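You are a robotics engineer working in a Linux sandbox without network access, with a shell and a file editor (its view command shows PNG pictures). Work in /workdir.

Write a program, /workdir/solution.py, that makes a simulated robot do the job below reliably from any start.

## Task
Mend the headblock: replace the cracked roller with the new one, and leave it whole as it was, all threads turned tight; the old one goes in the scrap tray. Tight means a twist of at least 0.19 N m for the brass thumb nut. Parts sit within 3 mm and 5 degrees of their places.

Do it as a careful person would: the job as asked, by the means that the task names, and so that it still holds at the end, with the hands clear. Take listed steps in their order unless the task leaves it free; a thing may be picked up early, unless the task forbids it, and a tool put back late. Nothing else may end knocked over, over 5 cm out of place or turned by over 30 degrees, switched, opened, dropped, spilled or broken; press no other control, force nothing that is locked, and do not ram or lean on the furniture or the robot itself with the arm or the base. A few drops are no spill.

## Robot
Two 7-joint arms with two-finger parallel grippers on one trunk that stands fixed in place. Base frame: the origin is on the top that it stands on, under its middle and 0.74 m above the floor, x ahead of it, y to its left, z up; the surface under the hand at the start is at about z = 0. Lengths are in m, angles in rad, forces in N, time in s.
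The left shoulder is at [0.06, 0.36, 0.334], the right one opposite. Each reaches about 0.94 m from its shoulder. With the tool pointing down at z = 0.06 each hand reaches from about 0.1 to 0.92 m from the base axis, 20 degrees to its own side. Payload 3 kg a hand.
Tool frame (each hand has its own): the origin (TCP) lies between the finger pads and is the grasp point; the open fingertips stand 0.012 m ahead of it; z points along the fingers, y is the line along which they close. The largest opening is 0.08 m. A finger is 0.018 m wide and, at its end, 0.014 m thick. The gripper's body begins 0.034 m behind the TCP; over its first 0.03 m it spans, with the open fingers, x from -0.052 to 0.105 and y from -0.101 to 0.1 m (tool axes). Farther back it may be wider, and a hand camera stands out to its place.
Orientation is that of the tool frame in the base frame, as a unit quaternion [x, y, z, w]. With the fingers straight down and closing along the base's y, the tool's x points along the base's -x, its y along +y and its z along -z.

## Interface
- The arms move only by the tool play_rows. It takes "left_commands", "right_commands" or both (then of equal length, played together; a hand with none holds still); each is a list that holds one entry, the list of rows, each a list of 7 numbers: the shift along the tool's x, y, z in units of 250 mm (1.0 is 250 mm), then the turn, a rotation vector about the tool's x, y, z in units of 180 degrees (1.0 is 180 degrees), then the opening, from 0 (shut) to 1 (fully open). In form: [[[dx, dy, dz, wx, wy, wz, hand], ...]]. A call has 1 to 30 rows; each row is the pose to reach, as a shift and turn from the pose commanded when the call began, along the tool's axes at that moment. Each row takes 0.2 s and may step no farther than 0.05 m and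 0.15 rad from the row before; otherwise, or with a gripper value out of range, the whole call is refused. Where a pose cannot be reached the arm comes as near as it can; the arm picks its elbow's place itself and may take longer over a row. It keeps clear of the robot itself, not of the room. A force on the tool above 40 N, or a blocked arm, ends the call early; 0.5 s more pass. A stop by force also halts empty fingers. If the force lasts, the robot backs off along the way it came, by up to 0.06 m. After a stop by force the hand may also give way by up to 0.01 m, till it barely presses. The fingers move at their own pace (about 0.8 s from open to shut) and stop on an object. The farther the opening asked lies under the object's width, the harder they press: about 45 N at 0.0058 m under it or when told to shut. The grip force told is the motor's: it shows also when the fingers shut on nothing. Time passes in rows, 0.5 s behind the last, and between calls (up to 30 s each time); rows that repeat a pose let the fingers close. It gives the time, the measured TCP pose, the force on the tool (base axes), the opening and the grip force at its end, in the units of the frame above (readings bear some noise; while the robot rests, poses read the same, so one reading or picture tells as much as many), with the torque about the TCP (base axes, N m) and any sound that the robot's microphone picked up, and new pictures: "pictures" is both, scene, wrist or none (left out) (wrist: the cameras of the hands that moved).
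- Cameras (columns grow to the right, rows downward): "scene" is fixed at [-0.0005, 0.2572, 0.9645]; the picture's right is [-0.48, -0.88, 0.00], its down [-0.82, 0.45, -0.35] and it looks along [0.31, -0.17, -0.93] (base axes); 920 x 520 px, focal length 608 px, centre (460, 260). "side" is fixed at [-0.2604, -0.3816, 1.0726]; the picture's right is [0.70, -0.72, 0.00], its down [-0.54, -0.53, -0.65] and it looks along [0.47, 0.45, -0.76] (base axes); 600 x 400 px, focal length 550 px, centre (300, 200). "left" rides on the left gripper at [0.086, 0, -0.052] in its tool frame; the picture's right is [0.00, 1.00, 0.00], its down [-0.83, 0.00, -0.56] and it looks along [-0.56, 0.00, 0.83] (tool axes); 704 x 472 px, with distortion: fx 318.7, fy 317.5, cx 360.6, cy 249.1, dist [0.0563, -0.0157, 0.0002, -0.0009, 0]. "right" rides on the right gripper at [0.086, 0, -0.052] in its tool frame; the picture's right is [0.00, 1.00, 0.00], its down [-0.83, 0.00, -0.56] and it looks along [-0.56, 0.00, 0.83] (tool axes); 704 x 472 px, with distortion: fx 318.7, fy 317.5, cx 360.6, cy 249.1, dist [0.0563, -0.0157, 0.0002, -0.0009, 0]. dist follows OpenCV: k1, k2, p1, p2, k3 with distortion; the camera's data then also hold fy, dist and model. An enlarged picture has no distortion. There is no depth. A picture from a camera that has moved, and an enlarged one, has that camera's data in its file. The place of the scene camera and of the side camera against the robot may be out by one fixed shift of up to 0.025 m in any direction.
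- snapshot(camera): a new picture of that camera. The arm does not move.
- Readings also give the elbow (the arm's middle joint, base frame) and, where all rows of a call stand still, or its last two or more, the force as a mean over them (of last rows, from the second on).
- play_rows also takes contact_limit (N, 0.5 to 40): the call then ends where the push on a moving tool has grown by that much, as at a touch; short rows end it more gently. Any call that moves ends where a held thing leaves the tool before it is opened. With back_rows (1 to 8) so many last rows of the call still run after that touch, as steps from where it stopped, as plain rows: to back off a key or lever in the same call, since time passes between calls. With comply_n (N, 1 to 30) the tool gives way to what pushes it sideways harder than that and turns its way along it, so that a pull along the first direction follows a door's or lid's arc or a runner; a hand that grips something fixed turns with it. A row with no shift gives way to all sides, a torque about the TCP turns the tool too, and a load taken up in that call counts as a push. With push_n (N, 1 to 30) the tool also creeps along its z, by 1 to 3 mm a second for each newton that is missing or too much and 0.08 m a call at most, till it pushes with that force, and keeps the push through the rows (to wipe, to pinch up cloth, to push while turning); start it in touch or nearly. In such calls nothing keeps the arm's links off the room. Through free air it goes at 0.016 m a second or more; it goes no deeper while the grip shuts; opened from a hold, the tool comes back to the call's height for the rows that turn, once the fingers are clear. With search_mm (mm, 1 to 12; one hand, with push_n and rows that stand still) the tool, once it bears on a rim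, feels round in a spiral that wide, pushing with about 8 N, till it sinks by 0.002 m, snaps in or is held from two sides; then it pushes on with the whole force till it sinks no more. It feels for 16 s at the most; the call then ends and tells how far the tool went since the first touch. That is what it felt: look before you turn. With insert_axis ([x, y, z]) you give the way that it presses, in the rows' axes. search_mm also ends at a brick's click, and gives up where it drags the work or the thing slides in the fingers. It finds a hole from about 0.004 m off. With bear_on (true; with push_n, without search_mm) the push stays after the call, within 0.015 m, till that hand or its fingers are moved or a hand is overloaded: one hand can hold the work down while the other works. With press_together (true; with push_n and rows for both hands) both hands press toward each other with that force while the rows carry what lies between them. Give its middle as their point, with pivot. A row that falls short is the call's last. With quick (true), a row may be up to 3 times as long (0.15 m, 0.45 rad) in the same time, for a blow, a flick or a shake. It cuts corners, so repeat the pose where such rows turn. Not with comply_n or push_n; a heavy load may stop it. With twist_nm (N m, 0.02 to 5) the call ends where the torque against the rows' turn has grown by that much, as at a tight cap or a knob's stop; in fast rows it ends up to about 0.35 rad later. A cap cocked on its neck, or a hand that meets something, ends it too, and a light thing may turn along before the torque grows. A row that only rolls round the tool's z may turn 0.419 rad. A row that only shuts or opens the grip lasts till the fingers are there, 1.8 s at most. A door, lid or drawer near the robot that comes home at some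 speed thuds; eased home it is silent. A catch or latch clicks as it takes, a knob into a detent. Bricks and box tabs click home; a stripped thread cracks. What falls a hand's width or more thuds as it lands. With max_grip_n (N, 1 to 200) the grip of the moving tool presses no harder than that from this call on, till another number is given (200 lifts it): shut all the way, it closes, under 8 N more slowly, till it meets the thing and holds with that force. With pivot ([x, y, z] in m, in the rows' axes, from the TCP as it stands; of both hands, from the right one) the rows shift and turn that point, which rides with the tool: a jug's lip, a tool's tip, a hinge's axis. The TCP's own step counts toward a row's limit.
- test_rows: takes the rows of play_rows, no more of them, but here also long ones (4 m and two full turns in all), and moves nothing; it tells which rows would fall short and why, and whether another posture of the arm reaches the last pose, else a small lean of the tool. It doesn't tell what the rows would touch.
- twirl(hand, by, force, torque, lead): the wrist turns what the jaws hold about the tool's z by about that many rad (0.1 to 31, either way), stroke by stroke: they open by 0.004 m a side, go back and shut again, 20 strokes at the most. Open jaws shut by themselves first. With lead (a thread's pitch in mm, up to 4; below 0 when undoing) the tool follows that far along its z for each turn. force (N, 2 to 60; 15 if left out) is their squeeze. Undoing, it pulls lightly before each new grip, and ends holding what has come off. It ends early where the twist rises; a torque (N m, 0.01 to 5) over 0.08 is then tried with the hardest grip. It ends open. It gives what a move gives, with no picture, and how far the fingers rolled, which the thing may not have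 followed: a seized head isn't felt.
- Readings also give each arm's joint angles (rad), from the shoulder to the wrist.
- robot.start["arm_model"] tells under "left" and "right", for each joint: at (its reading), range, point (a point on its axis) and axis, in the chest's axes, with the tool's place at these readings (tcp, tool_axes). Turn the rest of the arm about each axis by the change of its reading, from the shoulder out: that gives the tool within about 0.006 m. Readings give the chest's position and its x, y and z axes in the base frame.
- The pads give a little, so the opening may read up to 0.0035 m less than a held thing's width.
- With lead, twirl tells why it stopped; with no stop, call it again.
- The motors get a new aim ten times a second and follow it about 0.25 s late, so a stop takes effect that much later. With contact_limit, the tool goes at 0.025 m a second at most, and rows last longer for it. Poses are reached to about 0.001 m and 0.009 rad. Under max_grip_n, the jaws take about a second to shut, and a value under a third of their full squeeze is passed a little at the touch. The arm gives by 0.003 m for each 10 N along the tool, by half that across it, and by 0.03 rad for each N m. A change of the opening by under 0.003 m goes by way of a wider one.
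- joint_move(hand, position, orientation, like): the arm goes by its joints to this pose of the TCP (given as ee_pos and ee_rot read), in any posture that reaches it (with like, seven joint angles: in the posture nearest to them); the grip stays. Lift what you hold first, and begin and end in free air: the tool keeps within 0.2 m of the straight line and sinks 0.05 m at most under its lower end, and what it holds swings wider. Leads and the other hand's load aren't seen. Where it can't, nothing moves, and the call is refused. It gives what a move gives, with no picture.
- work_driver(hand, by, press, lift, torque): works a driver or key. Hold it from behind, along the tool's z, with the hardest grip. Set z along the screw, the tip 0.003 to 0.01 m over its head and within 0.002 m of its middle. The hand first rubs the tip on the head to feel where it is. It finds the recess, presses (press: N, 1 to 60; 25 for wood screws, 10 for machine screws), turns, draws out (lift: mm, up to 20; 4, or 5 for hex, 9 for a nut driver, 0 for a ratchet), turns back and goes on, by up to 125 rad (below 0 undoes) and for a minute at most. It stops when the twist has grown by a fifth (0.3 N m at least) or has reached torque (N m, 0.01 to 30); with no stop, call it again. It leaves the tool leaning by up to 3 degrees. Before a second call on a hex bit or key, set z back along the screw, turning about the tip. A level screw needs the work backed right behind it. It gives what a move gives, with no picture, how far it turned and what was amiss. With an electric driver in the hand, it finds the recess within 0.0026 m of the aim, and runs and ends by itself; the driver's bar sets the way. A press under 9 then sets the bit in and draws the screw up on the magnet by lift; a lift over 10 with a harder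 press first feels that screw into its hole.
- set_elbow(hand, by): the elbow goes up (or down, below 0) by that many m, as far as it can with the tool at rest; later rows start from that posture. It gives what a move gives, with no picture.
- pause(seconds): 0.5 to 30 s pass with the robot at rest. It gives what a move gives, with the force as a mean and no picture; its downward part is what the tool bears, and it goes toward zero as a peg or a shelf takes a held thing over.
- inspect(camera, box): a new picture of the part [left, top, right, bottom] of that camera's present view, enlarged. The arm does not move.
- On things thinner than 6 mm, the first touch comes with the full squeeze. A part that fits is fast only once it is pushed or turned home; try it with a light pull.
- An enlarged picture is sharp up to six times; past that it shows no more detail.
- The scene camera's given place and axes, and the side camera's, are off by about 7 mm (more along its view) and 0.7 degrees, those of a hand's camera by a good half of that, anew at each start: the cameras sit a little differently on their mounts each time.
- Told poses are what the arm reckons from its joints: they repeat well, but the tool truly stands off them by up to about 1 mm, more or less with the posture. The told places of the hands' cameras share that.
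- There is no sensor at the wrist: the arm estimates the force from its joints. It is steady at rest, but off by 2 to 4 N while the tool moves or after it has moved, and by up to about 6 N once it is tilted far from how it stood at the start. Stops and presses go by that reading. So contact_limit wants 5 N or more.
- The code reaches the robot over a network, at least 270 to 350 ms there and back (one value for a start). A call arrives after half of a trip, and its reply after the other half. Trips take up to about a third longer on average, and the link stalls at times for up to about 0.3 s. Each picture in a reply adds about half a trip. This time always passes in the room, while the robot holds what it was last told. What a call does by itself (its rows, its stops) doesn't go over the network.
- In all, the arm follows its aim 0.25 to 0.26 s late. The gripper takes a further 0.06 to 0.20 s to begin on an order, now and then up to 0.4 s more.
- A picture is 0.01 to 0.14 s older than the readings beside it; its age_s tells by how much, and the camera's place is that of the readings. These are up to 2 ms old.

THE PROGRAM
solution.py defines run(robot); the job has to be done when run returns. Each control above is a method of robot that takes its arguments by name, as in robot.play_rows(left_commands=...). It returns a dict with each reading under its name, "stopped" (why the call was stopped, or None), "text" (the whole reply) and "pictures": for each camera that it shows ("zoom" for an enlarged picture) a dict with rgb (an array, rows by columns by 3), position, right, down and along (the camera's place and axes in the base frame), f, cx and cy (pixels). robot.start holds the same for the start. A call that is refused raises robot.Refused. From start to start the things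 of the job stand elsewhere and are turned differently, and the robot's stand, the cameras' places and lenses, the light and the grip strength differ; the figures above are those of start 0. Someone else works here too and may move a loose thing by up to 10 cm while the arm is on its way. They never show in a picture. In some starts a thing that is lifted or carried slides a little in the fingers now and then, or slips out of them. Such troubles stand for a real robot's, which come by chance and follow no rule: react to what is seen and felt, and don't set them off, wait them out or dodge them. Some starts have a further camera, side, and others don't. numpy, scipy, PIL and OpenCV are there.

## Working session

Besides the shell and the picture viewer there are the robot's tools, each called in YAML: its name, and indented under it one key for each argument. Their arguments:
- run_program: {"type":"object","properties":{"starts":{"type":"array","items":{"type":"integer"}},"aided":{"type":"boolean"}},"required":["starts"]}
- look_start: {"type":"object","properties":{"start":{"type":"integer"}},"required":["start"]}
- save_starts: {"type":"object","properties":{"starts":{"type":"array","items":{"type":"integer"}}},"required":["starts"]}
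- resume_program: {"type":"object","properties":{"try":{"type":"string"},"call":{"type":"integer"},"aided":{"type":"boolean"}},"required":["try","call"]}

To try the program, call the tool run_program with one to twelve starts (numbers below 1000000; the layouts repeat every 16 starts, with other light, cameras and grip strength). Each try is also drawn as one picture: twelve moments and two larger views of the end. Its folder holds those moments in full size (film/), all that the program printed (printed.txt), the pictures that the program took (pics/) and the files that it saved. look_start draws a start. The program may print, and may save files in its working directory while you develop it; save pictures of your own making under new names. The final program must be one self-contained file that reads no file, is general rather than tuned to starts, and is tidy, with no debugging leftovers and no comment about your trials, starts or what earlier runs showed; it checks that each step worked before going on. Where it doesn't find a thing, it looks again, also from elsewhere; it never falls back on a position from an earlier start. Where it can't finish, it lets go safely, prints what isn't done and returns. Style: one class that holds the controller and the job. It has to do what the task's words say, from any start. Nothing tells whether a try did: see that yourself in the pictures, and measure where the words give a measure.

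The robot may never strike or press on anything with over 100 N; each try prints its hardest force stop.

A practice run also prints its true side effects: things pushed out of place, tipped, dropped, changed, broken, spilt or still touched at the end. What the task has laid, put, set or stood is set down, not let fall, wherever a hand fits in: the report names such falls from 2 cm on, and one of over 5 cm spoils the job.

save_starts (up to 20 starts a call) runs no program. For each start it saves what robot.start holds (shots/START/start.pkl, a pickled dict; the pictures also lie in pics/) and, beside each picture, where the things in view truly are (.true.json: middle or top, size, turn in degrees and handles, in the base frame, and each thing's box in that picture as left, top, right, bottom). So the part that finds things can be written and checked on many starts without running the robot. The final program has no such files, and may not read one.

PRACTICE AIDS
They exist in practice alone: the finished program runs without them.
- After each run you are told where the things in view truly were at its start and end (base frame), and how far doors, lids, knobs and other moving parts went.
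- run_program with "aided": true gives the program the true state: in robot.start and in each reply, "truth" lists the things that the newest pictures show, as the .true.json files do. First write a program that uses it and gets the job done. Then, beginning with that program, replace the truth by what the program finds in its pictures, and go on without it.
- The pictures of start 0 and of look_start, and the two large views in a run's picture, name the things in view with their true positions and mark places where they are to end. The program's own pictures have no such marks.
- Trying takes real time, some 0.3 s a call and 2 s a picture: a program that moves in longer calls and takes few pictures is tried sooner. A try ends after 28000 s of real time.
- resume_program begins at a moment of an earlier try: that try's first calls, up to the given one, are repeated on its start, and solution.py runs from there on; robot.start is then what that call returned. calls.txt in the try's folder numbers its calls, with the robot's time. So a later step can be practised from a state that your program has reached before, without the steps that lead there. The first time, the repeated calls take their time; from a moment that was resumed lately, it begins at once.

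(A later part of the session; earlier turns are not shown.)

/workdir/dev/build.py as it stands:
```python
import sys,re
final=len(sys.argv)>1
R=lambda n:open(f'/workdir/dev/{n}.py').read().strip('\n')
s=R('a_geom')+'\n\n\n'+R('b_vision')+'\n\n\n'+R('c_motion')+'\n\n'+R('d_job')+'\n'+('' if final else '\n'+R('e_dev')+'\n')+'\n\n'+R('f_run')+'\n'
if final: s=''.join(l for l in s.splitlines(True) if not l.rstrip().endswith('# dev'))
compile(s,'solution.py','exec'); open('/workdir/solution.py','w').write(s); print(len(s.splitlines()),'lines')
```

```bash
cd /workdir && cat dev/b_vision.py; sed -n 438,450p dev/d_job.py
```

```text
# ---------------------------------------------------------------- pictures

def ramp(value, low, high):
    return np.clip((value - low) / (high - low), 0, 1)


def shades_of(rgb):
    """For each colour of interest, how much each pixel has it (0 to 1), judged against the grey table."""
    logs = np.log(rgb + 4)
    sample = logs[::6, ::6].reshape(-1, 3)
    grey = (np.abs(np.diff(sample, axis=1)).max(1) < 0.2) & (sample.mean(1) > 3.8) & (sample.mean(1) < 5.15)
    red, green, blue = np.moveaxis(logs - np.median(sample[grey] if grey.any() else sample, axis=0), 2, 0)
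    warm, yellow, light = red - green, green - blue, (red + green + blue) / 3
    tint = np.maximum(np.abs(warm), np.abs(yellow))
    cream = ramp(light, 0.1, 0.3) * ramp(warm + yellow, 0.03, 0.08) * ramp(tint, 0.3, 0.2)
    return {
        'brass': ramp(yellow, 0.2, 0.4) * ramp(yellow - warm, 0.05, 0.2) * ramp(warm, -0.15, -0.03),
        'brown': ramp(yellow, 0.15, 0.25) * ramp(warm, 0.15, 0.25) * ramp(warm, 0.8, 0.6),
        'red': ramp(warm, 0.55, 0.8), 'green': ramp(warm, -0.25, -0.45) * ramp(yellow, 0.1, 0.3),
        'dark': ramp(light, -0.55, -0.9) * ramp(tint, 0.45, 0.3), 'cream': cream,
        'table': ramp(tint, 0.14, 0.1) * ramp(light, -1.0, -0.8) * ramp(light, 0.7, 0.55) * (1 - cream)}


def view_of(picture, mount):
    """A picture with its camera. The error of the mount (turn, shift) is shared by all views of a hand."""
    rgb = cv2.GaussianBlur(picture['rgb'].astype(np.float32), (0, 0), 0.7)
    axes = Rotation.from_matrix(np.array([picture[name] for name in ('right', 'down', 'along')]).T).as_matrix()
    return SimpleNamespace(
        rgb=rgb, told=placed(picture['position'], axes), mount=mount, shades=shades_of(rgb),
        focal=np.array([picture['f'], picture.get('fy', picture['f'])]),
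        middle=np.array([picture['cx'], picture['cy']]), lens=np.array(picture.get('dist', np.zeros(5))),
        clear=np.ones(rgb.shape[:2], np.float32))


def eye_of(view):
    return placed(view.told.at + view.told.axes @ view.mount[3:], view.told.axes @ turned(view.mount[:3]))


def project(view, points):
    """The pixels of the points; far outside the picture for those that the lens doesn't take in."""
    eye = eye_of(view)
    local = (points - eye.at) @ eye.axes
    x, y = np.moveaxis(local[..., :2] / np.maximum(local[..., 2:], 1e-4), -1, 0)
    k1, k2, p1, p2, k3 = view.lens
    square = np.minimum(x * x + y * y, 2.5)
    radial = 1 + square * (k1 + square * (k2 + square * k3))
    bent = np.stack([x * radial + 2 * p1 * x * y + p2 * (square + 2 * x * x),
                     y * radial + 2 * p2 * x * y + p1 * (square + 2 * y * y)], -1)
    return np.where((square < 2.5)[..., None], bent * view.focal + view.middle, -1e3)


def sampled(image, pixels):
    grid = np.ascontiguousarray(pixels if pixels.ndim == 3 else pixels[None], np.float32)
    values = cv2.remap(image, grid, None, cv2.INTER_LINEAR)
    return values if pixels.ndim == 3 else values[0]


def hide(view, points, border=4):
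    """Marks what lies behind the hull of the points as not seen."""
    pixels = project(view, points)
    pixels = pixels[pixels[:, 0] > -999]
    if len(pixels) > 2:
        hull = cv2.convexHull(np.round(pixels).astype(np.int32))
        cv2.fillConvexPoly(view.clear, hull, 0)
        cv2.polylines(view.clear, [hull], True, 0, 2 * border)


def without(view, hulls):
    """A copy of the view in which the things with these corners don't show."""
    view = SimpleNamespace(**{**vars(view), 'clear': view.clear.copy()})
    for corners in hulls:
        hide(view, corners, 1)
    return view


def carried(pose, points):
    return np.asarray(points) @ pose.axes.T + pose.at


# ---------------------------------------------------------------- fitting shapes to the edges in pictures

def edges_of(shape, eye):
    """Points and directions of the edges that show from the eye, in the shape's own frame."""
    points, directions = [], []

    def spacing(point):
        return np.linalg.norm(point - eye) / 130

    def arc(middle, radius, start, end):
        count = int(np.ceil(radius * (end - start) / spacing(middle))) + 1
        angles = start + (end - start) * (np.arange(count) + 0.5) / count
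        outward = np.stack([np.cos(angles), np.sin(angles), 0 * angles], 1)
        points.append(middle + radius * outward)
        directions.append(np.cross(UP, outward))

    def line(start, end):
        length = np.linalg.norm(end - start)
        count = int(length / (1.5 * spacing((start + end) / 2))) + 1
        points.append(start + np.outer((np.arange(count) + 0.5) / count, end - start))
        directions.append(np.tile((end - start) / length, (count, 1)))

    for x, y, radius, low, high in shape.rounds:
        toward = np.arctan2(eye[1] - y, eye[0] - x)
        half = np.arccos(radius / max(radius, np.hypot(eye[0] - x, eye[1] - y)))
        for z, whole in ((low, eye[2] < low), (high, eye[2] > high)):
            if whole or half > 0.5:
                arc(np.array([x, y, z]), radius, toward - (np.pi if whole else half), toward + (np.pi if whole else half))
        if half > 0.5:
            for side in (toward - half, toward + half):
                line(np.array([x, y, low]) + radius * heading(side), np.array([x, y, high]) + radius * heading(side))
    for x, y, radius, z in shape.rings:
        if eye[2] / z > 1:
            arc(np.array([x, y, z]), radius, 0, 2 * np.pi)
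    for start, end in shape.lines:
        line(np.array(start), np.array(end))
    for start, end in shape.skirts:
        outward = at_height(np.add(start, end) / 2, 0)
        if (eye - start) @ outward > 0:
            line(np.array(start), np.array(end))
    return np.vstack(points), np.vstack(directions)


def probe(view, shape, pose, reach):
    """The contrast across the shape's edges within reach pixels, and how each edge moves with the pose and mount."""
    eye = eye_of(view)
    points, directions = edges_of(shape, (eye.at - pose.at) @ pose.axes)
    points, directions = carried(pose, points), directions @ pose.axes.T
    pixels = project(view, points)
    inside = sampled(view.clear, pixels) > 0.99
    inside &= (pixels > 4).all(1) & (pixels < np.array(view.clear.shape[::-1]) - 5).all(1)
    if inside.sum() < 6:
        return None
    points, directions, pixels = points[inside], directions[inside], pixels[inside]
    rates = np.stack([project(view, points + 1e-5 * axis) - pixels for axis in np.eye(3)], 2) / 1e-5
    along = (rates @ directions[..., None])[..., 0]
    along /= np.linalg.norm(along, axis=1, keepdims=True) + 1e-9
    across = along[:, ::-1] * [1, -1]
    rate = (across[:, None] @ rates)[:, 0]
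    strip = pixels[:, None] + np.arange(-reach - 1, reach + 2)[:, None] * across[:, None]
    before, middle, after = (sampled(view.rgb, strip + side * along[:, None]) for side in (-1, 0, 1))
    colours = before + middle + after
    change = np.linalg.norm(colours[:, 2:] - colours[:, :-2], axis=2) / 3
    sideways = np.linalg.norm(after - before, axis=2)[:, 1:-1]
    contrast = np.maximum(change - sideways, 0) / (np.linalg.norm(middle, axis=2).mean(1, keepdims=True) + 60)
    return SimpleNamespace(
        change=change, contrast=contrast * sampled(view.clear, strip[:, 1:-1]),
        by_pose=np.hstack([rate, np.cross(points - pose.at, rate)]),
        by_mount=-np.hstack([np.cross(points - eye.at, rate) @ eye.axes, rate @ eye.axes]))


def firmness(contrast):
    return contrast / (contrast + 0.06)


def nudged(pose, change):
    return placed(pose.at + change[:3], turned(change[3:]) @ pose.axes)


def gap_between(first, second):
    return np.concatenate([second.at - first.at, first.axes @ turn_between(first.axes, second.axes)])


def sweep(views, shape, pose, spans, frame=np.eye(3), reach=18):
    """The pose within the spans (three shifts, three turns) at which the shape's edges meet most contrast."""
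    probes = [found for found in (probe(view, shape, pose, reach) for view in views) if found]
    if not probes:
        return pose
    rates, firm = np.vstack([p.by_pose for p in probes]), firmness(np.vstack([p.contrast for p in probes]))
    best, dice = np.zeros(6), np.random.default_rng(0)
    for scale in (1.0, 0.35, 0.12):
        tries = best + scale * dice.uniform(-1, 1, (1200, 6)) * spans @ np.kron(np.eye(2), frame.T)
        tries[0] = best
        offsets = np.round(tries @ rates.T).astype(int)
        scores = firm[np.arange(len(firm)), np.clip(offsets + reach, 0, 2 * reach)] * (np.abs(offsets) <= reach)
        best = tries[scores.sum(1).argmax()]
    return nudged(pose, best)


def matched(found):
    """For each probed edge, how many pixels off the likeliest edge in the picture is, and its weight."""
    reach = found.change.shape[1] // 2
    before, peak, after = found.change[:, :-2], found.change[:, 1:-1], found.change[:, 2:]
    offsets = np.arange(1 - reach, reach) + 0.5 * (before - after) / np.minimum(before - 2 * peak + after, -1e-6)
    firm = firmness(found.contrast[:, 1:-1]) * ((peak >= before) & (peak > after))
    choice = np.arange(len(firm)), (firm / (1 + (np.clip(offsets, -9, 9) / 2) ** 2)).argmax(1)
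    return np.clip(offsets[choice], -reach, reach), firm[choice]


def fit(views, shape, pose, spreads, frame=np.eye(3), rounds=4):
    """The pose that lays the shape's edges on those in the pictures, with the number (support) and the share
    (quality) of edges that agree. The spreads tell how far it may stray: three shifts and three turns in the frame."""
    basis = np.kron(np.eye(2), frame) * spreads
    away, support, quality = np.zeros(6), 0.0, 0.0
    for _ in range(rounds):
        probes = [found for found in (probe(view, shape, pose, 4) for view in views) if found]
        if not probes:
            break
        offsets, firm = np.hstack([matched(found) for found in probes])
        rates, step = np.vstack([found.by_pose for found in probes]) @ basis, np.zeros(6)
        for _ in range(5):
            weights = firm / (1 + ((offsets - rates @ step) / 0.6) ** 2) ** 2
            step = np.linalg.solve(rates.T * weights @ rates + np.eye(6), rates.T * weights @ offsets - away)
        away, pose = away + step, nudged(pose, basis @ step)
        support = np.sum((np.abs(offsets - rates @ step) < 1) * ramp(firm, 0.2, 0.5))
        quality = support / max(len(firm), 30)
    return SimpleNamespace(at=pose.at, axes=pose.axes, support=support, quality=quality)


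def refined(views, shape, pose, span, rise=0.0002, turn=0.0, tilt=0.0):
    """The pose near the given one that suits the edges best."""
    near = sweep(views, shape, pose, (span, span, rise, tilt, tilt, turn))
    return fit(views, shape, near, (0.003, 0.003, rise, tilt, tilt, turn))


def in_fingers(view, shape, tool, grip):
    """The pose of a held part, which may have slid along the fingers or tipped between them since it had that grip."""
    spreads, spans = (0.0006, 0.0003, 0.003, 0.002, 0.04, 0.008), (0.001, 0, 0.003, 0, 0.6 * shape.wobble, 0)
    best = fit([view], shape, joined(tool, grip), spreads, tool.axes)
    for tip in sorted(np.arange(-round(0.5 / shape.wobble), 0.5 / shape.wobble + 0.5) * shape.wobble, key=abs):
        for slide in (0, 0.005, 0.01, -0.005) if best.quality < 0.75 - 0.3 * abs(tip) else ():
            guess = joined(tool, placed(grip.at + (0, 0, slide), turned([0, tip, 0]) @ grip.axes))
            found = fit([view], shape, sweep([view], shape, guess, spans, tool.axes), spreads, tool.axes)
            best = found if found.quality > best.quality + 0.03 else best
    return best


def calibrate(views, shape, guesses):
    """Corrects the views' mount so that the shape, guessed in each view, stands on the table in one place in all."""
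    pose, mount = placed(at_height(guesses[0].at, 0), guesses[0].axes), views[0].mount
    scales = np.array([0.01] * 3 + [0.006] * 3 + [0.02, 0.02, 0, 0, 0, 0.1])
    away = np.concatenate([mount / scales[:6], np.zeros(6)])
    from_eye = [within(eye_of(view), fit([view], shape, guess, [0.005] * 3 + [0.02] * 3, rounds=6))
                for view, guess in zip(views, guesses)]
    for rough in (True, True, False, False, False, False):
        owns = [joined(eye_of(view), own) if rough else pose for view, own in zip(views, from_eye)]
        probes = [(found, own) for view, own in zip(views, owns) if (found := probe(view, shape, own, 4))]
        offsets, firm = np.hstack([matched(found) for found, _ in probes])
        offsets += np.concatenate([found.by_pose @ gap_between(pose, own) for found, own in probes])
        rates = np.vstack([np.hstack([found.by_mount, found.by_pose]) for found, _ in probes]) * scales
        step = np.zeros(12)
        for width in (30, 8, 4, 2, 1) if rough else (1, 0.8, 0.8):
            weights = 0.2 * firm / (1 + ((offsets - rates @ step) / width) ** 2)
            step = np.linalg.solve(rates.T * weights @ rates + np.eye(12), rates.T * weights @ offsets - away)
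        away += step
        mount += (step * scales)[:6]
        pose = nudged(pose, (step * scales)[6:])
    return pose


# ---------------------------------------------------------------- finding things by their colours

def overhead(views, shade, grid):
    """How much the views, on average, show the shade at the grid's points."""
    total, seen = 0, 0
    for view in views:
        pixels = project(view, grid)
        clear = sampled(view.clear, pixels)
        total, seen = total + clear * sampled(view.shades[shade], pixels), seen + clear
    return (total / np.maximum(seen, 1)).astype(np.float32)


def likely_poses(views, shape, middle, reach, yaws):
    """The upright poses at the middle's height, within reach of it, where the shape's colours show best."""
    cell = shape.cell
    radius = max(np.hypot(abs(x) + hx, abs(y) + hy) + ring[1] for _, _, _, (x, y, hx, hy), ring in shape.colours)
    rim = int(np.ceil(radius / cell))
    xs, ys = (centre + cell * np.arange(-rim - int(far / cell), rim + int(far / cell) + 1)
              for centre, far in zip(middle, np.broadcast_to(reach, 2)))
    plane = np.stack([*np.meshgrid(xs, ys, indexing='ij'), np.full((len(xs), len(ys)), middle[2])], -1)
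    maps = {(shade, z): overhead(views, shade, plane + z * UP) for shade, z in {patch[:2] for patch in shape.colours}}
    around = cell * np.stack(np.meshgrid(*[np.arange(-rim, rim + 1)] * 2, indexing='ij'), -1)
    scores = []
    for yaw in yaws:
        local, kernels = around @ spun(yaw)[:2, :2], dict.fromkeys(maps, 0)
        for shade, z, weight, (x, y, hx, hy), (inner, outer) in shape.colours:
            distance = np.linalg.norm(np.maximum(np.abs(local - [x, y]) - [hx, hy], 0), axis=2)
            region = (distance >= inner) & (distance <= outer)
            kernels[shade, z] = kernels[shade, z] + weight * region / region.sum()
        scores.append(sum(cv2.filter2D(maps[key], -1, kernels[key].astype(np.float32)) for key in maps))
    scores = np.array(scores)[:, rim:-rim, rim:-rim]
    peaks = np.argwhere((scores == ndimage.maximum_filter(scores, (5, 11, 11))) & (scores > 0.15))
    peaks = sorted(peaks, key=lambda peak: -scores[tuple(peak)])[:4]
    return [(scores[turn, row, column], placed(plane[row + rim, column + rim], spun(yaws[turn])))
            for turn, row, column in peaks]


def sightings(views, shape, middle, reach, yaws, rise=0.0002):
    """The likely poses, fitted to the edges, best first; each has a merit from its colours and edges."""
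    found = []
    for score, pose in likely_poses(views, shape, middle, reach, yaws):
        for turn in (0.1, 0.03):
            pose = refined(views, shape, pose, 1.5 * shape.cell, rise, turn * (len(yaws) > 1))
        pose.colour, pose.merit = score, score * pose.quality
        found.append(pose)
    return sorted(found, key=lambda pose: -pose.merit)


def tumbled(views, shape, middle, reach):
    """Like sightings, for a part that may lie at any height and in any attitude."""
    spots = [spot for height in np.arange(0, 0.075, 0.008)
             for spot in likely_poses(views, shape.blob, at_height(middle, shape.half[2] + height), reach, shape.yaws)]
    chosen = []
    for score, pose in sorted(spots, key=lambda spot: -spot[0]):
        if all(np.linalg.norm(pose.at - other.at) > 0.02 for _, other in chosen):
            chosen.append((score, pose))
    found, turn = [], 0.05 * (len(shape.yaws) > 1)
    for score, spot in chosen[:5]:
        poses = [refined(views, shape, placed(spot.at, spot.axes @ turned(tilt)), 0.006, 0.007, turn, shape.wobble)
                 for tilt in shape.tilts]
        poses = sorted(poses, key=lambda pose: -pose.quality)[:3]
        pose = max((refined(views, shape, pose, 0.002, 0.002, turn / 3, shape.wobble / 3) for pose in poses),
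                   key=lambda pose: pose.quality)
        pose.colour, pose.merit = score, min(score, 0.6) / 0.6 * pose.quality
        found.append(pose)
    return sorted(found, key=lambda pose: -pose.merit)


# ---------------------------------------------------------------- the things
# Each shape has its origin in its middle (fixed things: on the table) and z up. Its edges are
# rounds (x, y, radius, low, high), rings (x, y, radius, z) and lines; its colours are patches
# (shade, z, weight, box, range of distance from the box); its tops are points to keep clear of.

def frame_lines(half_x, half_y, z, x=0.0, y=0.0, corner=0.0):
    return [((x - half_x + corner, y + side * half_y, z), (x + half_x - corner, y + side * half_y, z)) for side in (-1, 1)] \
        + [((x + side * half_x, y - half_y + corner, z), (x + side * half_x, y + half_y - corner, z)) for side in (-1, 1)]


def slab(half_x, half_y, z, x=0.0, y=0.0):
    xs, ys = (np.linspace(-half, half, int(half / 0.005) + 2) for half in (half_x, half_y))
    return np.array([(x + along, y + across, z) for along in xs for across in ys])


def disc(radius, z, x=0.0, y=0.0):
    return np.array([(x, y, z) + radius * heading(angle) for angle in np.linspace(0, 2 * np.pi, int(800 * radius) + 5)])


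def shaped(cell=0.002, rounds=(), rings=(), lines=(), skirts=(), **more):
    return SimpleNamespace(cell=cell, rounds=rounds, rings=rings, lines=lines, skirts=skirts, **more)


def tray_shape(shade, half_x, half_y, height):
    box = (0, 0, half_x - 0.008, half_y - 0.008)
    rim = [np.linspace(start, end, 15) for start, end in frame_lines(half_x - 0.002, half_y - 0.002, height)]
    return shaped(0.004, lines=frame_lines(half_x, half_y, height, corner=0.012),
                  colours=[(shade, 0.6 * height, 1, box, (0, 0.003)), (shade, 0.6 * height, -1.5, box, (0.02, 0.035))],
                  tops=np.vstack(rim + [slab(half_x, half_y, TRAY_FLOOR)]), half=(half_x, half_y))


def round_part(shade, radius, half_height, steepest, **more):
    tilts = [tilt * heading(way) for tilt in np.arange(0, steepest + 0.1, np.pi / 6)
             for way in np.linspace(0, 2 * np.pi, max(1, round(12 * np.sin(tilt))), endpoint=False)]
    blob = shaped(colours=[(shade, 0.0, 1, POINT, (0, 0.75 * radius)), (shade, 0.0, -1, POINT, (1.6 * radius, 2.1 * radius))])
    return shaped(tops=disc(radius, half_height), half=(radius, radius, half_height),
                  blob=blob, yaws=(0.0,), tilts=tilts, wobble=0.27, **more)


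def roller_shape(shade):
    return round_part(
        shade, 0.016, 0.01, np.pi / 2, widths=(0.028, 0.034), rounds=[(0, 0, 0.016, -0.01, 0.01)],
        rings=[(0, 0, radius, z) for radius in (0.003, 0.007) for z in (-0.0102, 0.0102)],
        colours=[('brass', 0.01, 0.6, POINT, (0.003, 0.0065)), ('brass', 0.01, -0.6, POINT, (0.01, 0.016)),
                 (shade, 0.01, 0.6, POINT, (0.009, 0.014)), (shade, 0.0, -0.4, POINT, (0.03, 0.04))])


def closed_block(nuts):
    """The headblock with its cover on, and with the given nuts: the middle of each, or None where it is off."""
    on = [nut for nut in nuts if nut is not None]
    off = [stud for stud, nut in zip(STUDS, nuts) if nut is None]
    return shaped(
        0.004, lines=frame_lines(0.094, 0.025, 0.058), skirts=frame_lines(0.094, 0.025, 0.047)[:2],
        rounds=[(x, y, 0.01325, z - 0.003, z + 0.007) for x, y, z in on] + [(x, y, 0.0029, 0.059, 0.069) for x, y, _ in off],
        rings=[(x, y, 0.00315, z + 0.007) for x, y, z in on] + [(x, y, 0.002, 0.07) for x, y, _ in off],
        colours=[('cream', 0.058, 1 - 0.25 * len(on), (0, 0, 0.085 - 0.015 * len(on), 0.016), (0, 0.003)),
                 ('cream', 0.058, -0.5, (0, 0, 0.085, 0.016), (0.02, 0.032))]
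        + [('brass', z + 0.004, 0.3, (x, y, 0, 0), (0, 0.011)) for x, y, z in on])


POINT = (0, 0, 0, 0)
TRAY_FLOOR = 0.004
STUDS = np.array([[0.078, 0.0, 0.0], [-0.078, 0.0, 0.0]])
SPINDLE = np.array([0.036, -0.012, 0.0])
NUT_SEAT, COVER_SEAT, ROLLER_SEAT = 0.065, 0.0525, 0.034
NUT = round_part(
    'brass', 0.0135, 0.007, np.pi, widths=(0.0225, 0.0285),
    rounds=[(0, 0, 0.01325, -0.003, 0.007)], rings=[(0, 0, 0.00315, z) for z in (-0.007, 0.007)],
    colours=[('brass', 0.004, 1, POINT, (0.005, 0.012)), ('brass', 0.004, -1, POINT, (0.02, 0.028))])
NEW_ROLLER, OLD_ROLLER = roller_shape('dark'), roller_shape('brown')
COVER = shaped(
    0.004, lines=frame_lines(0.094, 0.025, 0.0055), skirts=frame_lines(0.094, 0.025, -0.0055)[:2],
    rings=[(x, y, 0.0038, 0.0055) for x, y, _ in STUDS],
    colours=[('cream', 0.0055, 1, (0, 0, 0.085, 0.016), (0, 0.003)), ('cream', 0.0055, -1, (0, 0, 0.085, 0.016), (0.02, 0.032))],
    tops=slab(0.094, 0.025, 0.0055), half=(0.094, 0.025, 0.0055), widths=(0.046, 0.053), wobble=0.07,
    yaws=np.radians(np.arange(0, 180, 5)), tilts=[(x, y, 0) for x in (-0.25, 0, 0.25) for y in np.linspace(-0.39, 0.39, 7)])
COVER.blob = COVER
STUD = shaped(rounds=[(0, 0, 0.0029, 0.059, 0.069)], rings=[(0, 0, 0.002, 0.07)])
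BLOCK = shaped(
    0.003, rings=[(x, y, 0.007, 0.054) for x, y, _ in STUDS] + [(x, y, 0.002, 0.07) for x, y, _ in STUDS]
    + [(0.08, -0.036, 0.005, 0.038), (-0.07, -0.036, 0.005, 0.038), (0.036, 0.0095, 0.0076, 0.022)],
    rounds=[(x, y, 0.0029, 0.055, 0.069) for x, y, _ in STUDS],
    lines=frame_lines(0.1, 0.055, 0.016) + sum((frame_lines(0.0085, 0.015, 0.022, x, 0.006) for x in (-0.054, -0.033, -0.012)), []),
    colours=[('brass', 0.022, 1.4, (-0.033, 0.006, 0.028, 0.013), (0, 0.002)),
             ('brass', 0.022, -2, (-0.033, 0.006, 0.028, 0.013), (0.01, 0.022)),
             ('brass', 0.022, 0.3, (0.036, 0.0095, 0, 0), (0, 0.008)),
             ('table', 0.016, 0.3, (0, -0.035, 0.06, 0.008), (0, 0.002)), ('cream', 0.016, -1, (0, 0, 0.09, 0.045), (0, 0.002))],
    tops=np.vstack([slab(0.1, 0.055, 0.016), slab(0.03, 0.012, 0.04, -0.033, 0.004), disc(0.003, 0.046, 0.036, 0.0095),
                    disc(0.005, 0.038, 0.08, -0.036), disc(0.005, 0.038, -0.07, -0.036)]
                   + [disc(radius, z, x, y) for x, y, _ in STUDS for radius, z in ((0.007, 0.054), (0.003, 0.07))]),
    half=(0.1, 0.055))
SCRAP_TRAY, SPARES_TRAY = tray_shape('red', 0.064, 0.054, 0.028), tray_shape('green', 0.069, 0.0535, 0.012)
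LEAFLET = shaped(
    0.005, lines=[((-0.21, -0.0965, 0.002), (0.21, -0.0965, 0.002))]
    + [((x, -0.0965, 0.002), (x, 0.0, 0.133)) for x in (-0.21, 0.21)],
    colours=[('cream', 0.015, 0.8, (0, -0.085, 0.2, 0.006), (0, 0.003)), ('cream', 0.0, -1.2, (0, -0.118, 0.2, 0.008), (0, 0.003))]
    + [('cream', 0.12, weight, (x, -0.009, 0.006, 0.02), (0, 0.003))
       for x, weight in ((-0.235, -0.5), (-0.198, 0.3), (0.198, 0.3), (0.235, -0.5))],
    tops=np.array([(x, y, 0.003 + 1.373 * (y + 0.0965)) for x, y, _ in slab(0.21, 0.0965, 0)]), half=(0.21, 0.0965))


def finger_corners(opening, side):
    """A finger's corners in the tool's frame."""
    return np.array([(x, side * (opening / 2 + y), z) for x in (-0.011, 0.011)
                     for y, z in ((0, 0.012), (0.015, 0.012), (0, -0.012), (0.04, -0.02), (0.02, -0.04), (0.06, -0.04))])


def corners_of(shape):
    return np.array([(x, y, z) for x in (-1, 1) for y in (-1, 1) for z in (-1, 1)]) * shape.half


def bearing_of(pose):
    return np.arctan2(pose.axes[1, 0], pose.axes[0, 0])


def tilt_of(pose):
    return np.arccos(np.clip(pose.axes[2, 2], -1, 1))


def depth_of(shape, axes):
    """How far a part with these axes reaches down below its middle."""
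    return np.hypot(*axes[2, :2] * shape.half[:2]) + abs(axes[2, 2]) * shape.half[2]


def over(points, shape, pose, border=0.0):
    """Which points are over the shape's footprint."""
    return (np.abs(((points - pose.at) @ spun(bearing_of(pose)))[..., :2]) < np.array(shape.half[:2]) + border).all(-1)


ROOM = np.stack(np.meshgrid(np.arange(0.0, 0.65, 0.01), np.arange(-0.55, 0.62, 0.01), np.arange(0, 0.11, 0.015),
                            indexing='ij'), -1)


def shows(view, points, shade):
    """Whether the points that the view takes in have that shade, nearly all."""
    pixels = project(view, points)
    clear = sampled(view.clear, pixels) > 0.99
    return np.sum(sampled(view.shades[shade], pixels)[clear] < 0.3) <= 0.2 * clear.sum()


def seen_empty(view):
    """The points of ROOM through which the view shows bare table."""
    pixels = project(view, ROOM.reshape(len(ROOM), -1, 3))
    return (sampled(view.shades['table'] * view.clear, pixels) > 0.5).reshape(ROOM.shape[:3])

    def roll(self, turn, rise, **limits):
        """Turns the hand slowly about its own axis, anticlockwise from above; tells whether it got all the way."""
        count = int(np.ceil(abs(turn) / 0.16))
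        poses = [joined(self.aim, placed([0, 0, -share * rise], spun(-share * turn))) for share in np.arange(1, count + 1) / count]
        return self.play(poses, touching=True, **limits)

    def regrip(self, turn, axis):
        """Lets go of the nut, turns the hand by that much about the stud's axis and takes the nut again."""
        nut, count = self.held, int(np.ceil(abs(turn) / 0.3))
        start = self.grasp_pose(nut, placed(at_height(axis, NUT_SEAT + nut.proud), np.eye(3)), yaw_of(self.aim.axes))
        poses = [placed(start.at, spun(share * turn) @ start.axes) for share in np.arange(count + 1) / count]
        self.play([self.aim] + poses + [poses[-1]] * 2, [0.037] * (count + 3) + [0.0], touching=True)
```

```bash
cd /workdir && python3 dev/build.py && python3 dev/undef.py
```

```text
1659 lines
undefined set()
no attr {'__dict__'}
unused methods {'mend', '__init__'}
unused {'run'}
```

run_program:
  starts: [3,4,6,9,13,10]
  aided: true

```text
start 3: the program ran to its end; ended at 808 s after 328 calls; force stops 1, the hardest at 40 N; side effects: none; picture: runs/021_start3/film.png
truly, at the start (base frame, m): headblock middle [0.236, 0.025, 0.035], turned -87.0 degrees; new roller middle [0.066, 0.143, 0.01], turned 16.0 degrees; head cover middle [0.236, 0.025, 0.053], turned -87.0 degrees; brass thumb nut middle [0.232, 0.103, 0.065], turned -87.0 degrees; brass thumb nut middle [0.241, -0.053, 0.065], turned -87.0 degrees; cracked roller middle [0.226, -0.012, 0.034], turned -87.0 degrees; scrap tray top [0.236, -0.183, 0.004], turned -84.0 degrees; green tile block middle [0.56, 0.36, 0.048], turned 89.0 degrees; headblock leaflet middle [0.482, -0.008, 0.133], turned -79.0 degrees
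truly, at the end (base frame, m): headblock middle [0.236, 0.028, 0.035], turned -86.0 degrees; new roller middle [0.226, -0.008, 0.034], turned 29.0 degrees; head cover middle [0.236, 0.029, 0.052], turned -86.0 degrees; brass thumb nut middle [0.231, 0.106, 0.065], turned -104.0 degrees; brass thumb nut middle [0.241, -0.05, 0.065], turned 103.0 degrees; cracked roller middle [0.238, -0.183, 0.014], turned -85.0 degrees; scrap tray top [0.237, -0.184, 0.004], turned -84.0 degrees; scrap tray middle [0.237, -0.184, 0.014], turned -84.0 degrees; headblock leaflet middle [0.485, -0.001, 0.133], turned -78.0 degrees; red tour shirt middle [0.337, -0.469, 0.032], its own corners (two of the hem, then the upper outer ends) [[0.416, -0.465, 0.001], [0.344, -0.473, 0.001], [0.288, -0.371, 0.001], [0.392, -0.546, 0.001]], the middle of its top edge [0.253, -0.447, 0.005], 20% lying open
truly, parts that move: step four key slides from 0 (shut) to 3 (open) mm: -0 at the start, -0 to -0 on the way, -0 at the end; step five key slides from 0 (shut) to 3 (open) mm: -0 at the start, -0 to -0 on the way, -0 at the end; step three key slides from 0 (shut) to 3 (open) mm: -0 at the start, -0 to -0 on the way, -0 at the end; step six key slides from 0 (shut) to 3 (open) mm: -0 at the start, -0 to -0 on the way, -0 at the end; step two key slides from 0 (shut) to 3 (open) mm: -0 at the start, -0 to -0 on the way, -0 at the end; step seven key slides from 0 (shut) to 3 (open) mm: -0 at the start, -0 to -0 on the way, -0 at the end; step one key slides from 0 (shut) to 3 (open) mm: -0 at the start, -0 to -0 on the way, -0 at the end
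The headblock is mended.

start 4: the program ran to its end; ended at 819 s after 327 calls; force stops 0; side effects: none; picture: runs/021_start4/film.png
truly, at the start (base frame, m): headblock middle [0.337, -0.009, 0.035], turned -89.0 degrees; new roller middle [0.235, 0.133, 0.01], turned -106.0 degrees; head cover middle [0.337, -0.009, 0.053], turned -89.0 degrees; brass thumb nut middle [0.337, 0.069, 0.065], turned -89.0 degrees; brass thumb nut middle [0.338, -0.087, 0.065], turned -89.0 degrees; cracked roller middle [0.326, -0.045, 0.034], turned -89.0 degrees; scrap tray top [0.147, -0.086, 0.004], turned -61.0 degrees; headblock leaflet middle [0.543, -0.045, 0.133], turned -86.0 degrees; green tile block middle [0.56, 0.36, 0.048], turned 89.0 degrees; red tour shirt middle [0.337, -0.469, 0.032], its own corners (two of the hem, then the upper outer ends) [[0.416, -0.465, 0.001], [0.344, -0.473, 0.001], [0.288, -0.371, 0.001], [0.392, -0.546, 0.001]], the middle of its top edge [0.253, -0.447, 0.005], 20% lying open
truly, at the end (base frame, m): headblock middle [0.336, -0.009, 0.035], turned -90.0 degrees; new roller middle [0.324, -0.045, 0.034], turned -142.0 degrees; head cover middle [0.337, -0.01, 0.052], turned -91.0 degrees; brass thumb nut middle [0.337, 0.069, 0.065], turned -103.0 degrees; brass thumb nut middle [0.336, -0.087, 0.065], turned -174.0 degrees; cracked roller middle [0.148, -0.087, 0.014], turned 125.0 degrees; scrap tray top [0.147, -0.086, 0.004], turned -61.0 degrees; scrap tray middle [0.147, -0.086, 0.014], turned -61.0 degrees; green spares tray middle [0.326, 0.262, 0.006], turned -107.0 degrees; headblock leaflet middle [0.543, -0.045, 0.133], turned -86.0 degrees
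truly, parts that move: step seven key slides from 0 (shut) to 3 (open) mm: -0 at the start, -0 to -0 on the way, -0 at the end; step eight key slides from 0 (shut) to 3 (open) mm: -0 at the start, -0 to -0 on the way, -0 at the end; drum machine tempo knob turns from 0 (shut) to 270 (open) degrees: 135 at the start, 135 to 135 on the way, 135 at the end; drum machine voice knob turns from 0 (shut) to 120 (open) degrees: 0 at the start, 0 to 0 on the way, 0 at the end; drum machine run key slides from 0 (shut) to 3 (open) mm: -0 at the start, -0 to -0 on the way, -0 at the end; step four key slides from 0 (shut) to 3 (open) mm: -0 at the start, -0 to -0 on the way, -0 at the end; step five key slides from 0 (shut) to 3 (open) mm: -0 at the start, -0 to -0 on the way, -0 at the end; step three key slides from 0 (shut) to 3 (open) mm: -0 at the start, -0 to -0 on the way, -0 at the end
The headblock is mended.

start 6: the program ran to its end; ended at 247 s after 203 calls; force stops 0; side effects: none; picture: runs/021_start6/film.png
truly, at the start (base frame, m): headblock middle [0.165, 0.107, 0.035], turned -70.0 degrees; new roller middle [0.288, 0.086, 0.01], turned 168.0 degrees; head cover middle [0.165, 0.107, 0.053], turned -70.0 degrees; brass thumb nut middle [0.138, 0.18, 0.065], turned -70.0 degrees; brass thumb nut middle [0.191, 0.033, 0.065], turned -70.0 degrees; cracked roller middle [0.166, 0.069, 0.034], turned -70.0 degrees; scrap tray top [0.285, -0.171, 0.004], turned -78.0 degrees; headblock leaflet middle [0.533, 0.051, 0.133], turned -110.0 degrees; green tile block middle [0.56, 0.41, 0.048], turned 89.0 degrees; green tour shirt middle [0.343, 0.541, 0.032], its own corners (two of the hem, then the upper outer ends) [[0.264,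 0.537, 0.001], [0.336, 0.545, 0.001], [0.392, 0.443, 0.001], [0.288, 0.618, 0.001]], the middle of its top edge [0.427, 0.519, 0.005], 20% lying open; step two key middle [0.485, 0.739, 0.123], slid to -0.0 (shut 0.0, open 0.003); step three key middle [0.527, 0.739, 0.123], slid to -0.0 (shut 0.0, open 0.003); step one key middle [0.443, 0.739, 0.123], slid to -0.0 (shut 0.0, open 0.003); step four key middle [0.569, 0.739, 0.123], slid to -0.0 (shut 0.0, open 0.003); step five key middle [0.611, 0.739, 0.123], slid to -0.0 (shut 0.0, open 0.003); step six key middle [0.653, 0.739, 0.123], slid to -0.0 (shut 0.0, open 0.003)
truly, at the end (base frame, m): headblock middle [0.165, 0.107, 0.035], turned -70.0 degrees; new roller middle [0.288, 0.086, 0.01], turned 168.0 degrees; head cover middle [0.165, 0.107, 0.053], turned -70.0 degrees; brass thumb nut middle [0.138, 0.18, 0.065], turned -70.0 degrees; brass thumb nut middle [0.191, 0.033, 0.065], turned -70.0 degrees; cracked roller middle [0.166, 0.069, 0.034], turned -70.0 degrees; scrap tray top [0.285, -0.171, 0.004], turned -78.0 degrees; green spares tray middle [0.277, 0.326, 0.006], turned -67.0 degrees; plectrum tin middle [0.14, 0.45, 0.008], turned -87.0 degrees; headblock leaflet middle [0.533, 0.051, 0.133], turned -110.0 degrees; step four key middle [0.569, 0.739, 0.123], slid to -0.0 (shut 0.0, open 0.003); scrap tray middle [0.285, -0.171, 0.014], turned -78.0 degrees; step five key middle [0.611, 0.739, 0.123], slid to -0.0 (shut 0.0, open 0.003); step three key middle [0.527, 0.739, 0.123], slid to -0.0 (shut 0.0, open 0.003); step six key middle [0.653, 0.739, 0.123], slid to -0.0 (shut 0.0, open 0.003); step two key middle [0.485, 0.739, 0.123], slid to -0.0 (shut 0.0, open 0.003)
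truly, parts that move: step two key slides from 0 (shut) to 3 (open) mm: -0 at the start, -0 to -0 on the way, -0 at the end; step three key slides from 0 (shut) to 3 (open) mm: -0 at the start, -0 to -0 on the way, -0 at the end; step one key slides from 0 (shut) to 3 (open) mm: -0 at the start, -0 to -0 on the way, -0 at the end; step four key slides from 0 (shut) to 3 (open) mm: -0 at the start, -0 to -0 on the way, -0 at the end; step five key slides from 0 (shut) to 3 (open) mm: -0 at the start, -0 to -0 on the way, -0 at the end; step six key slides from 0 (shut) to 3 (open) mm: -0 at the start, -0 to -0 on the way, -0 at the end; step seven key slides from 0 (shut) to 3 (open) mm: -0 at the start, -0 to -0 on the way, -0 at the end
take off the first nut: the arm finds no way there.
take off the first nut: the arm finds no way there.
take off the first nut: the arm finds no way there.
take off the first nut: the arm finds no way there.
take off the first nut: the arm finds no way there.
take off the first nut: the arm finds no way there.
take off the first nut: the arm finds no way there.
take off the first nut: the arm finds no way there.
Not done: take off the first nut; take off the second nut; take off the cover; look into the headblock; put the cracked roller in the scrap tray; put the new roller on; put the cover on; do up the first nut; do up the second nut; see that the cracked roller is still in the tray

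start 9: the program ran to its end; ended at 982 s after 412 calls; force stops 1, the hardest at 40 N; side effects: none; picture: runs/021_start9/film.png
truly, at the start (base frame, m): headblock middle [0.164, 0.01, 0.035], turned -73.0 degrees; new roller middle [0.145, 0.182, 0.01], turned -7.0 degrees; head cover middle [0.164, 0.01, 0.053], turned -73.0 degrees; brass thumb nut middle [0.141, 0.085, 0.065], turned -73.0 degrees; brass thumb nut middle [0.186, -0.064, 0.065], turned -73.0 degrees; cracked roller middle [0.162, -0.028, 0.034], turned -73.0 degrees; scrap tray top [0.325, -0.205, 0.004], turned -84.0 degrees; headblock leaflet middle [0.547, -0.083, 0.133], turned -78.0 degrees; green tile block middle [0.56, 0.36, 0.048], turned 89.0 degrees; green spares tray middle [0.295, 0.221, 0.006], turned -93.0 degrees; green tour shirt middle [0.343, 0.491, 0.032], its own corners (two of the hem, then the upper outer ends) [[0.264, 0.487, 0.001], [0.336, 0.495, 0.001], [0.392, 0.393, 0.001], [0.288, 0.568, 0.001]], the middle of its top edge [0.427, 0.469, 0.005], 20% lying open
truly, at the end (base frame, m): headblock middle [0.164, 0.01, 0.035], turned -74.0 degrees; new roller middle [0.163, -0.028, 0.034], turned -93.0 degrees; head cover middle [0.164, 0.009, 0.052], turned -75.0 degrees; brass thumb nut middle [0.143, 0.085, 0.065], turned 99.0 degrees; brass thumb nut middle [0.186, -0.065, 0.065], turned -171.0 degrees; cracked roller middle [0.323, -0.204, 0.014], turned -86.0 degrees; scrap tray top [0.325, -0.206, 0.004], turned -84.0 degrees; scrap tray middle [0.325, -0.206, 0.014], turned -84.0 degrees; headblock leaflet middle [0.547, -0.083, 0.133], turned -78.0 degrees; red tour shirt middle [0.337, -0.469, 0.032], its own corners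 (two of the hem, then the upper outer ends) [[0.416, -0.465, 0.001], [0.344, -0.473, 0.001], [0.288, -0.371, 0.001], [0.392, -0.546, 0.001]], the middle of its top edge [0.253, -0.447, 0.005], 20% lying open; red pedal lead middle [0.305, -0.591, -0.009]; yellow pedal lead middle [0.305, -0.607, -0.009]
truly, parts that move: step four key slides from 0 (shut) to 3 (open) mm: -0 at the start, -0 to -0 on the way, -0 at the end; step five key slides from 0 (shut) to 3 (open) mm: -0 at the start, -0 to -0 on the way, -0 at the end; step three key slides from 0 (shut) to 3 (open) mm: -0 at the start, -0 to -0 on the way, -0 at the end; step six key slides from 0 (shut) to 3 (open) mm: -0 at the start, -0 to -0 on the way, -0 at the end; step two key slides from 0 (shut) to 3 (open) mm: -0 at the start, -0 to -0 on the way, -0 at the end; step seven key slides from 0 (shut) to 3 (open) mm: -0 at the start, -0 to -0 on the way, -0 at the end; step one key slides from 0 (shut) to 3 (open) mm: -0 at the start, -0 to -0 on the way, -0 at the end
The headblock is mended.

start 13: the program ran to its end; ended at 837 s after 326 calls; force stops 0; side effects: none; picture: runs/021_start13/film.png
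truly, at the start (base frame, m): headblock middle [0.303, -0.039, 0.035], turned -137.0 degrees; new roller middle [0.124, 0.157, 0.01], turned 144.0 degrees; head cover middle [0.303, -0.039, 0.053], turned -137.0 degrees; brass thumb nut middle [0.361, 0.014, 0.065], turned -137.0 degrees; brass thumb nut middle [0.246, -0.092, 0.065], turned -137.0 degrees; cracked roller middle [0.268, -0.054, 0.034], turned -137.0 degrees; scrap tray top [0.296, -0.313, 0.004], turned -116.0 degrees; headblock leaflet middle [0.543, -0.022, 0.133], turned -86.0 degrees; green tile block middle [0.56, 0.26, 0.048], turned 89.0 degrees; green spares tray middle [0.32, 0.171, 0.006], turned -77.0 degrees; scrap tray middle [0.296, -0.313, 0.014], turned -116.0 degrees; red tour shirt middle [0.337, -0.569, 0.032], its own corners (two of the hem, then the upper outer ends) [[0.416, -0.565, 0.001], [0.344, -0.573, 0.001], [0.288, -0.471, 0.001], [0.392, -0.646, 0.001]], the middle of its top edge [0.253, -0.547, 0.005], 20% lying open
truly, at the end (base frame, m): headblock middle [0.302, -0.04, 0.035], turned -139.0 degrees; new roller middle [0.267, -0.055, 0.034], turned -164.0 degrees; head cover middle [0.302, -0.039, 0.052], turned -138.0 degrees; brass thumb nut middle [0.36, 0.012, 0.065], turned 96.0 degrees; brass thumb nut middle [0.244, -0.091, 0.065], turned 167.0 degrees; cracked roller middle [0.297, -0.312, 0.014], turned -115.0 degrees; scrap tray top [0.296, -0.313, 0.004], turned -116.0 degrees; scrap tray middle [0.296, -0.313, 0.014], turned -116.0 degrees; red tour shirt middle [0.337, -0.569, 0.032], its own corners (two of the hem, then the upper outer ends) [[0.416, -0.565, 0.001], [0.344, -0.573, 0.001], [0.288, -0.471, 0.001], [0.392, -0.646, 0.001]],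 the middle of its top edge [0.253, -0.547, 0.005], 20% lying open; red pedal lead middle [0.305, -0.691, -0.009]; yellow pedal lead middle [0.305, -0.707, -0.009]; headblock leaflet middle [0.626, -0.014, 0.133], turned -68.0 degrees
truly, parts that move: step four key slides from 0 (shut) to 3 (open) mm: -0 at the start, -0 to -0 on the way, -0 at the end; step five key slides from 0 (shut) to 3 (open) mm: -0 at the start, -0 to -0 on the way, -0 at the end; step three key slides from 0 (shut) to 3 (open) mm: -0 at the start, -0 to -0 on the way, -0 at the end; step six key slides from 0 (shut) to 3 (open) mm: -0 at the start, -0 to -0 on the way, -0 at the end; step two key slides from 0 (shut) to 3 (open) mm: -0 at the start, -0 to -0 on the way, -0 at the end; step seven key slides from 0 (shut) to 3 (open) mm: -0 at the start, -0 to -0 on the way, -0 at the end; drum machine voice knob turns from 0 (shut) to 120 (open) degrees: 0 at the start, 0 to 0 on the way, 0 at the end; step one key slides from 0 (shut) to 3 (open) mm: -0 at the start, -0 to -0 on the way, -0 at the end
The headblock is mended.

start 10: the program ran to its end; ended at 845 s after 335 calls; force stops 0; side effects: none; picture: runs/021_start10/film.png
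truly, at the start (base frame, m): headblock middle [0.215, 0.032, 0.035], turned -118.0 degrees; new roller middle [0.262, 0.188, 0.01], turned 5.0 degrees; head cover middle [0.215, 0.032, 0.053], turned -118.0 degrees; brass thumb nut middle [0.252, 0.101, 0.065], turned -118.0 degrees; brass thumb nut middle [0.179, -0.037, 0.065], turned -118.0 degrees; cracked roller middle [0.188, 0.005, 0.034], turned -118.0 degrees; scrap tray top [0.283, -0.187, 0.004], turned -76.0 degrees; headblock leaflet middle [0.459, 0.142, 0.133], turned -80.0 degrees; green tile block middle [0.51, 0.41, 0.048], turned 89.0 degrees; scrap tray middle [0.283, -0.187, 0.014], turned -76.0 degrees; green spares tray middle [0.23, 0.307, 0.006], turned -108.0 degrees
truly, at the end (base frame, m): headblock middle [0.216, 0.031, 0.035], turned -119.0 degrees; new roller middle [0.189, 0.005, 0.034], turned -133.0 degrees; head cover middle [0.217, 0.031, 0.052], turned -118.0 degrees; brass thumb nut middle [0.254, 0.099, 0.065], turned 150.0 degrees; brass thumb nut middle [0.179, -0.037, 0.065], turned -50.0 degrees; cracked roller middle [0.285, -0.188, 0.014], turned -101.0 degrees; scrap tray top [0.283, -0.188, 0.004], turned -76.0 degrees; scrap tray middle [0.283, -0.188, 0.014], turned -76.0 degrees; red tour shirt middle [0.287, -0.419, 0.032], its own corners (two of the hem, then the upper outer ends) [[0.366, -0.415, 0.001], [0.294, -0.423, 0.001], [0.238, -0.321, 0.001], [0.342, -0.496, 0.001]], the middle of its top edge [0.203, -0.397, 0.005], 20% lying open; headblock leaflet middle [0.457, 0.147, 0.133], turned -80.0 degrees; red pedal lead middle [0.255, -0.541, -0.009]; yellow pedal lead middle [0.255, -0.557, -0.009]; green pedal lead middle [0.255, -0.573, -0.009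]; blue pedal lead middle [0.255, -0.59, -0.009]
The headblock is mended.
```

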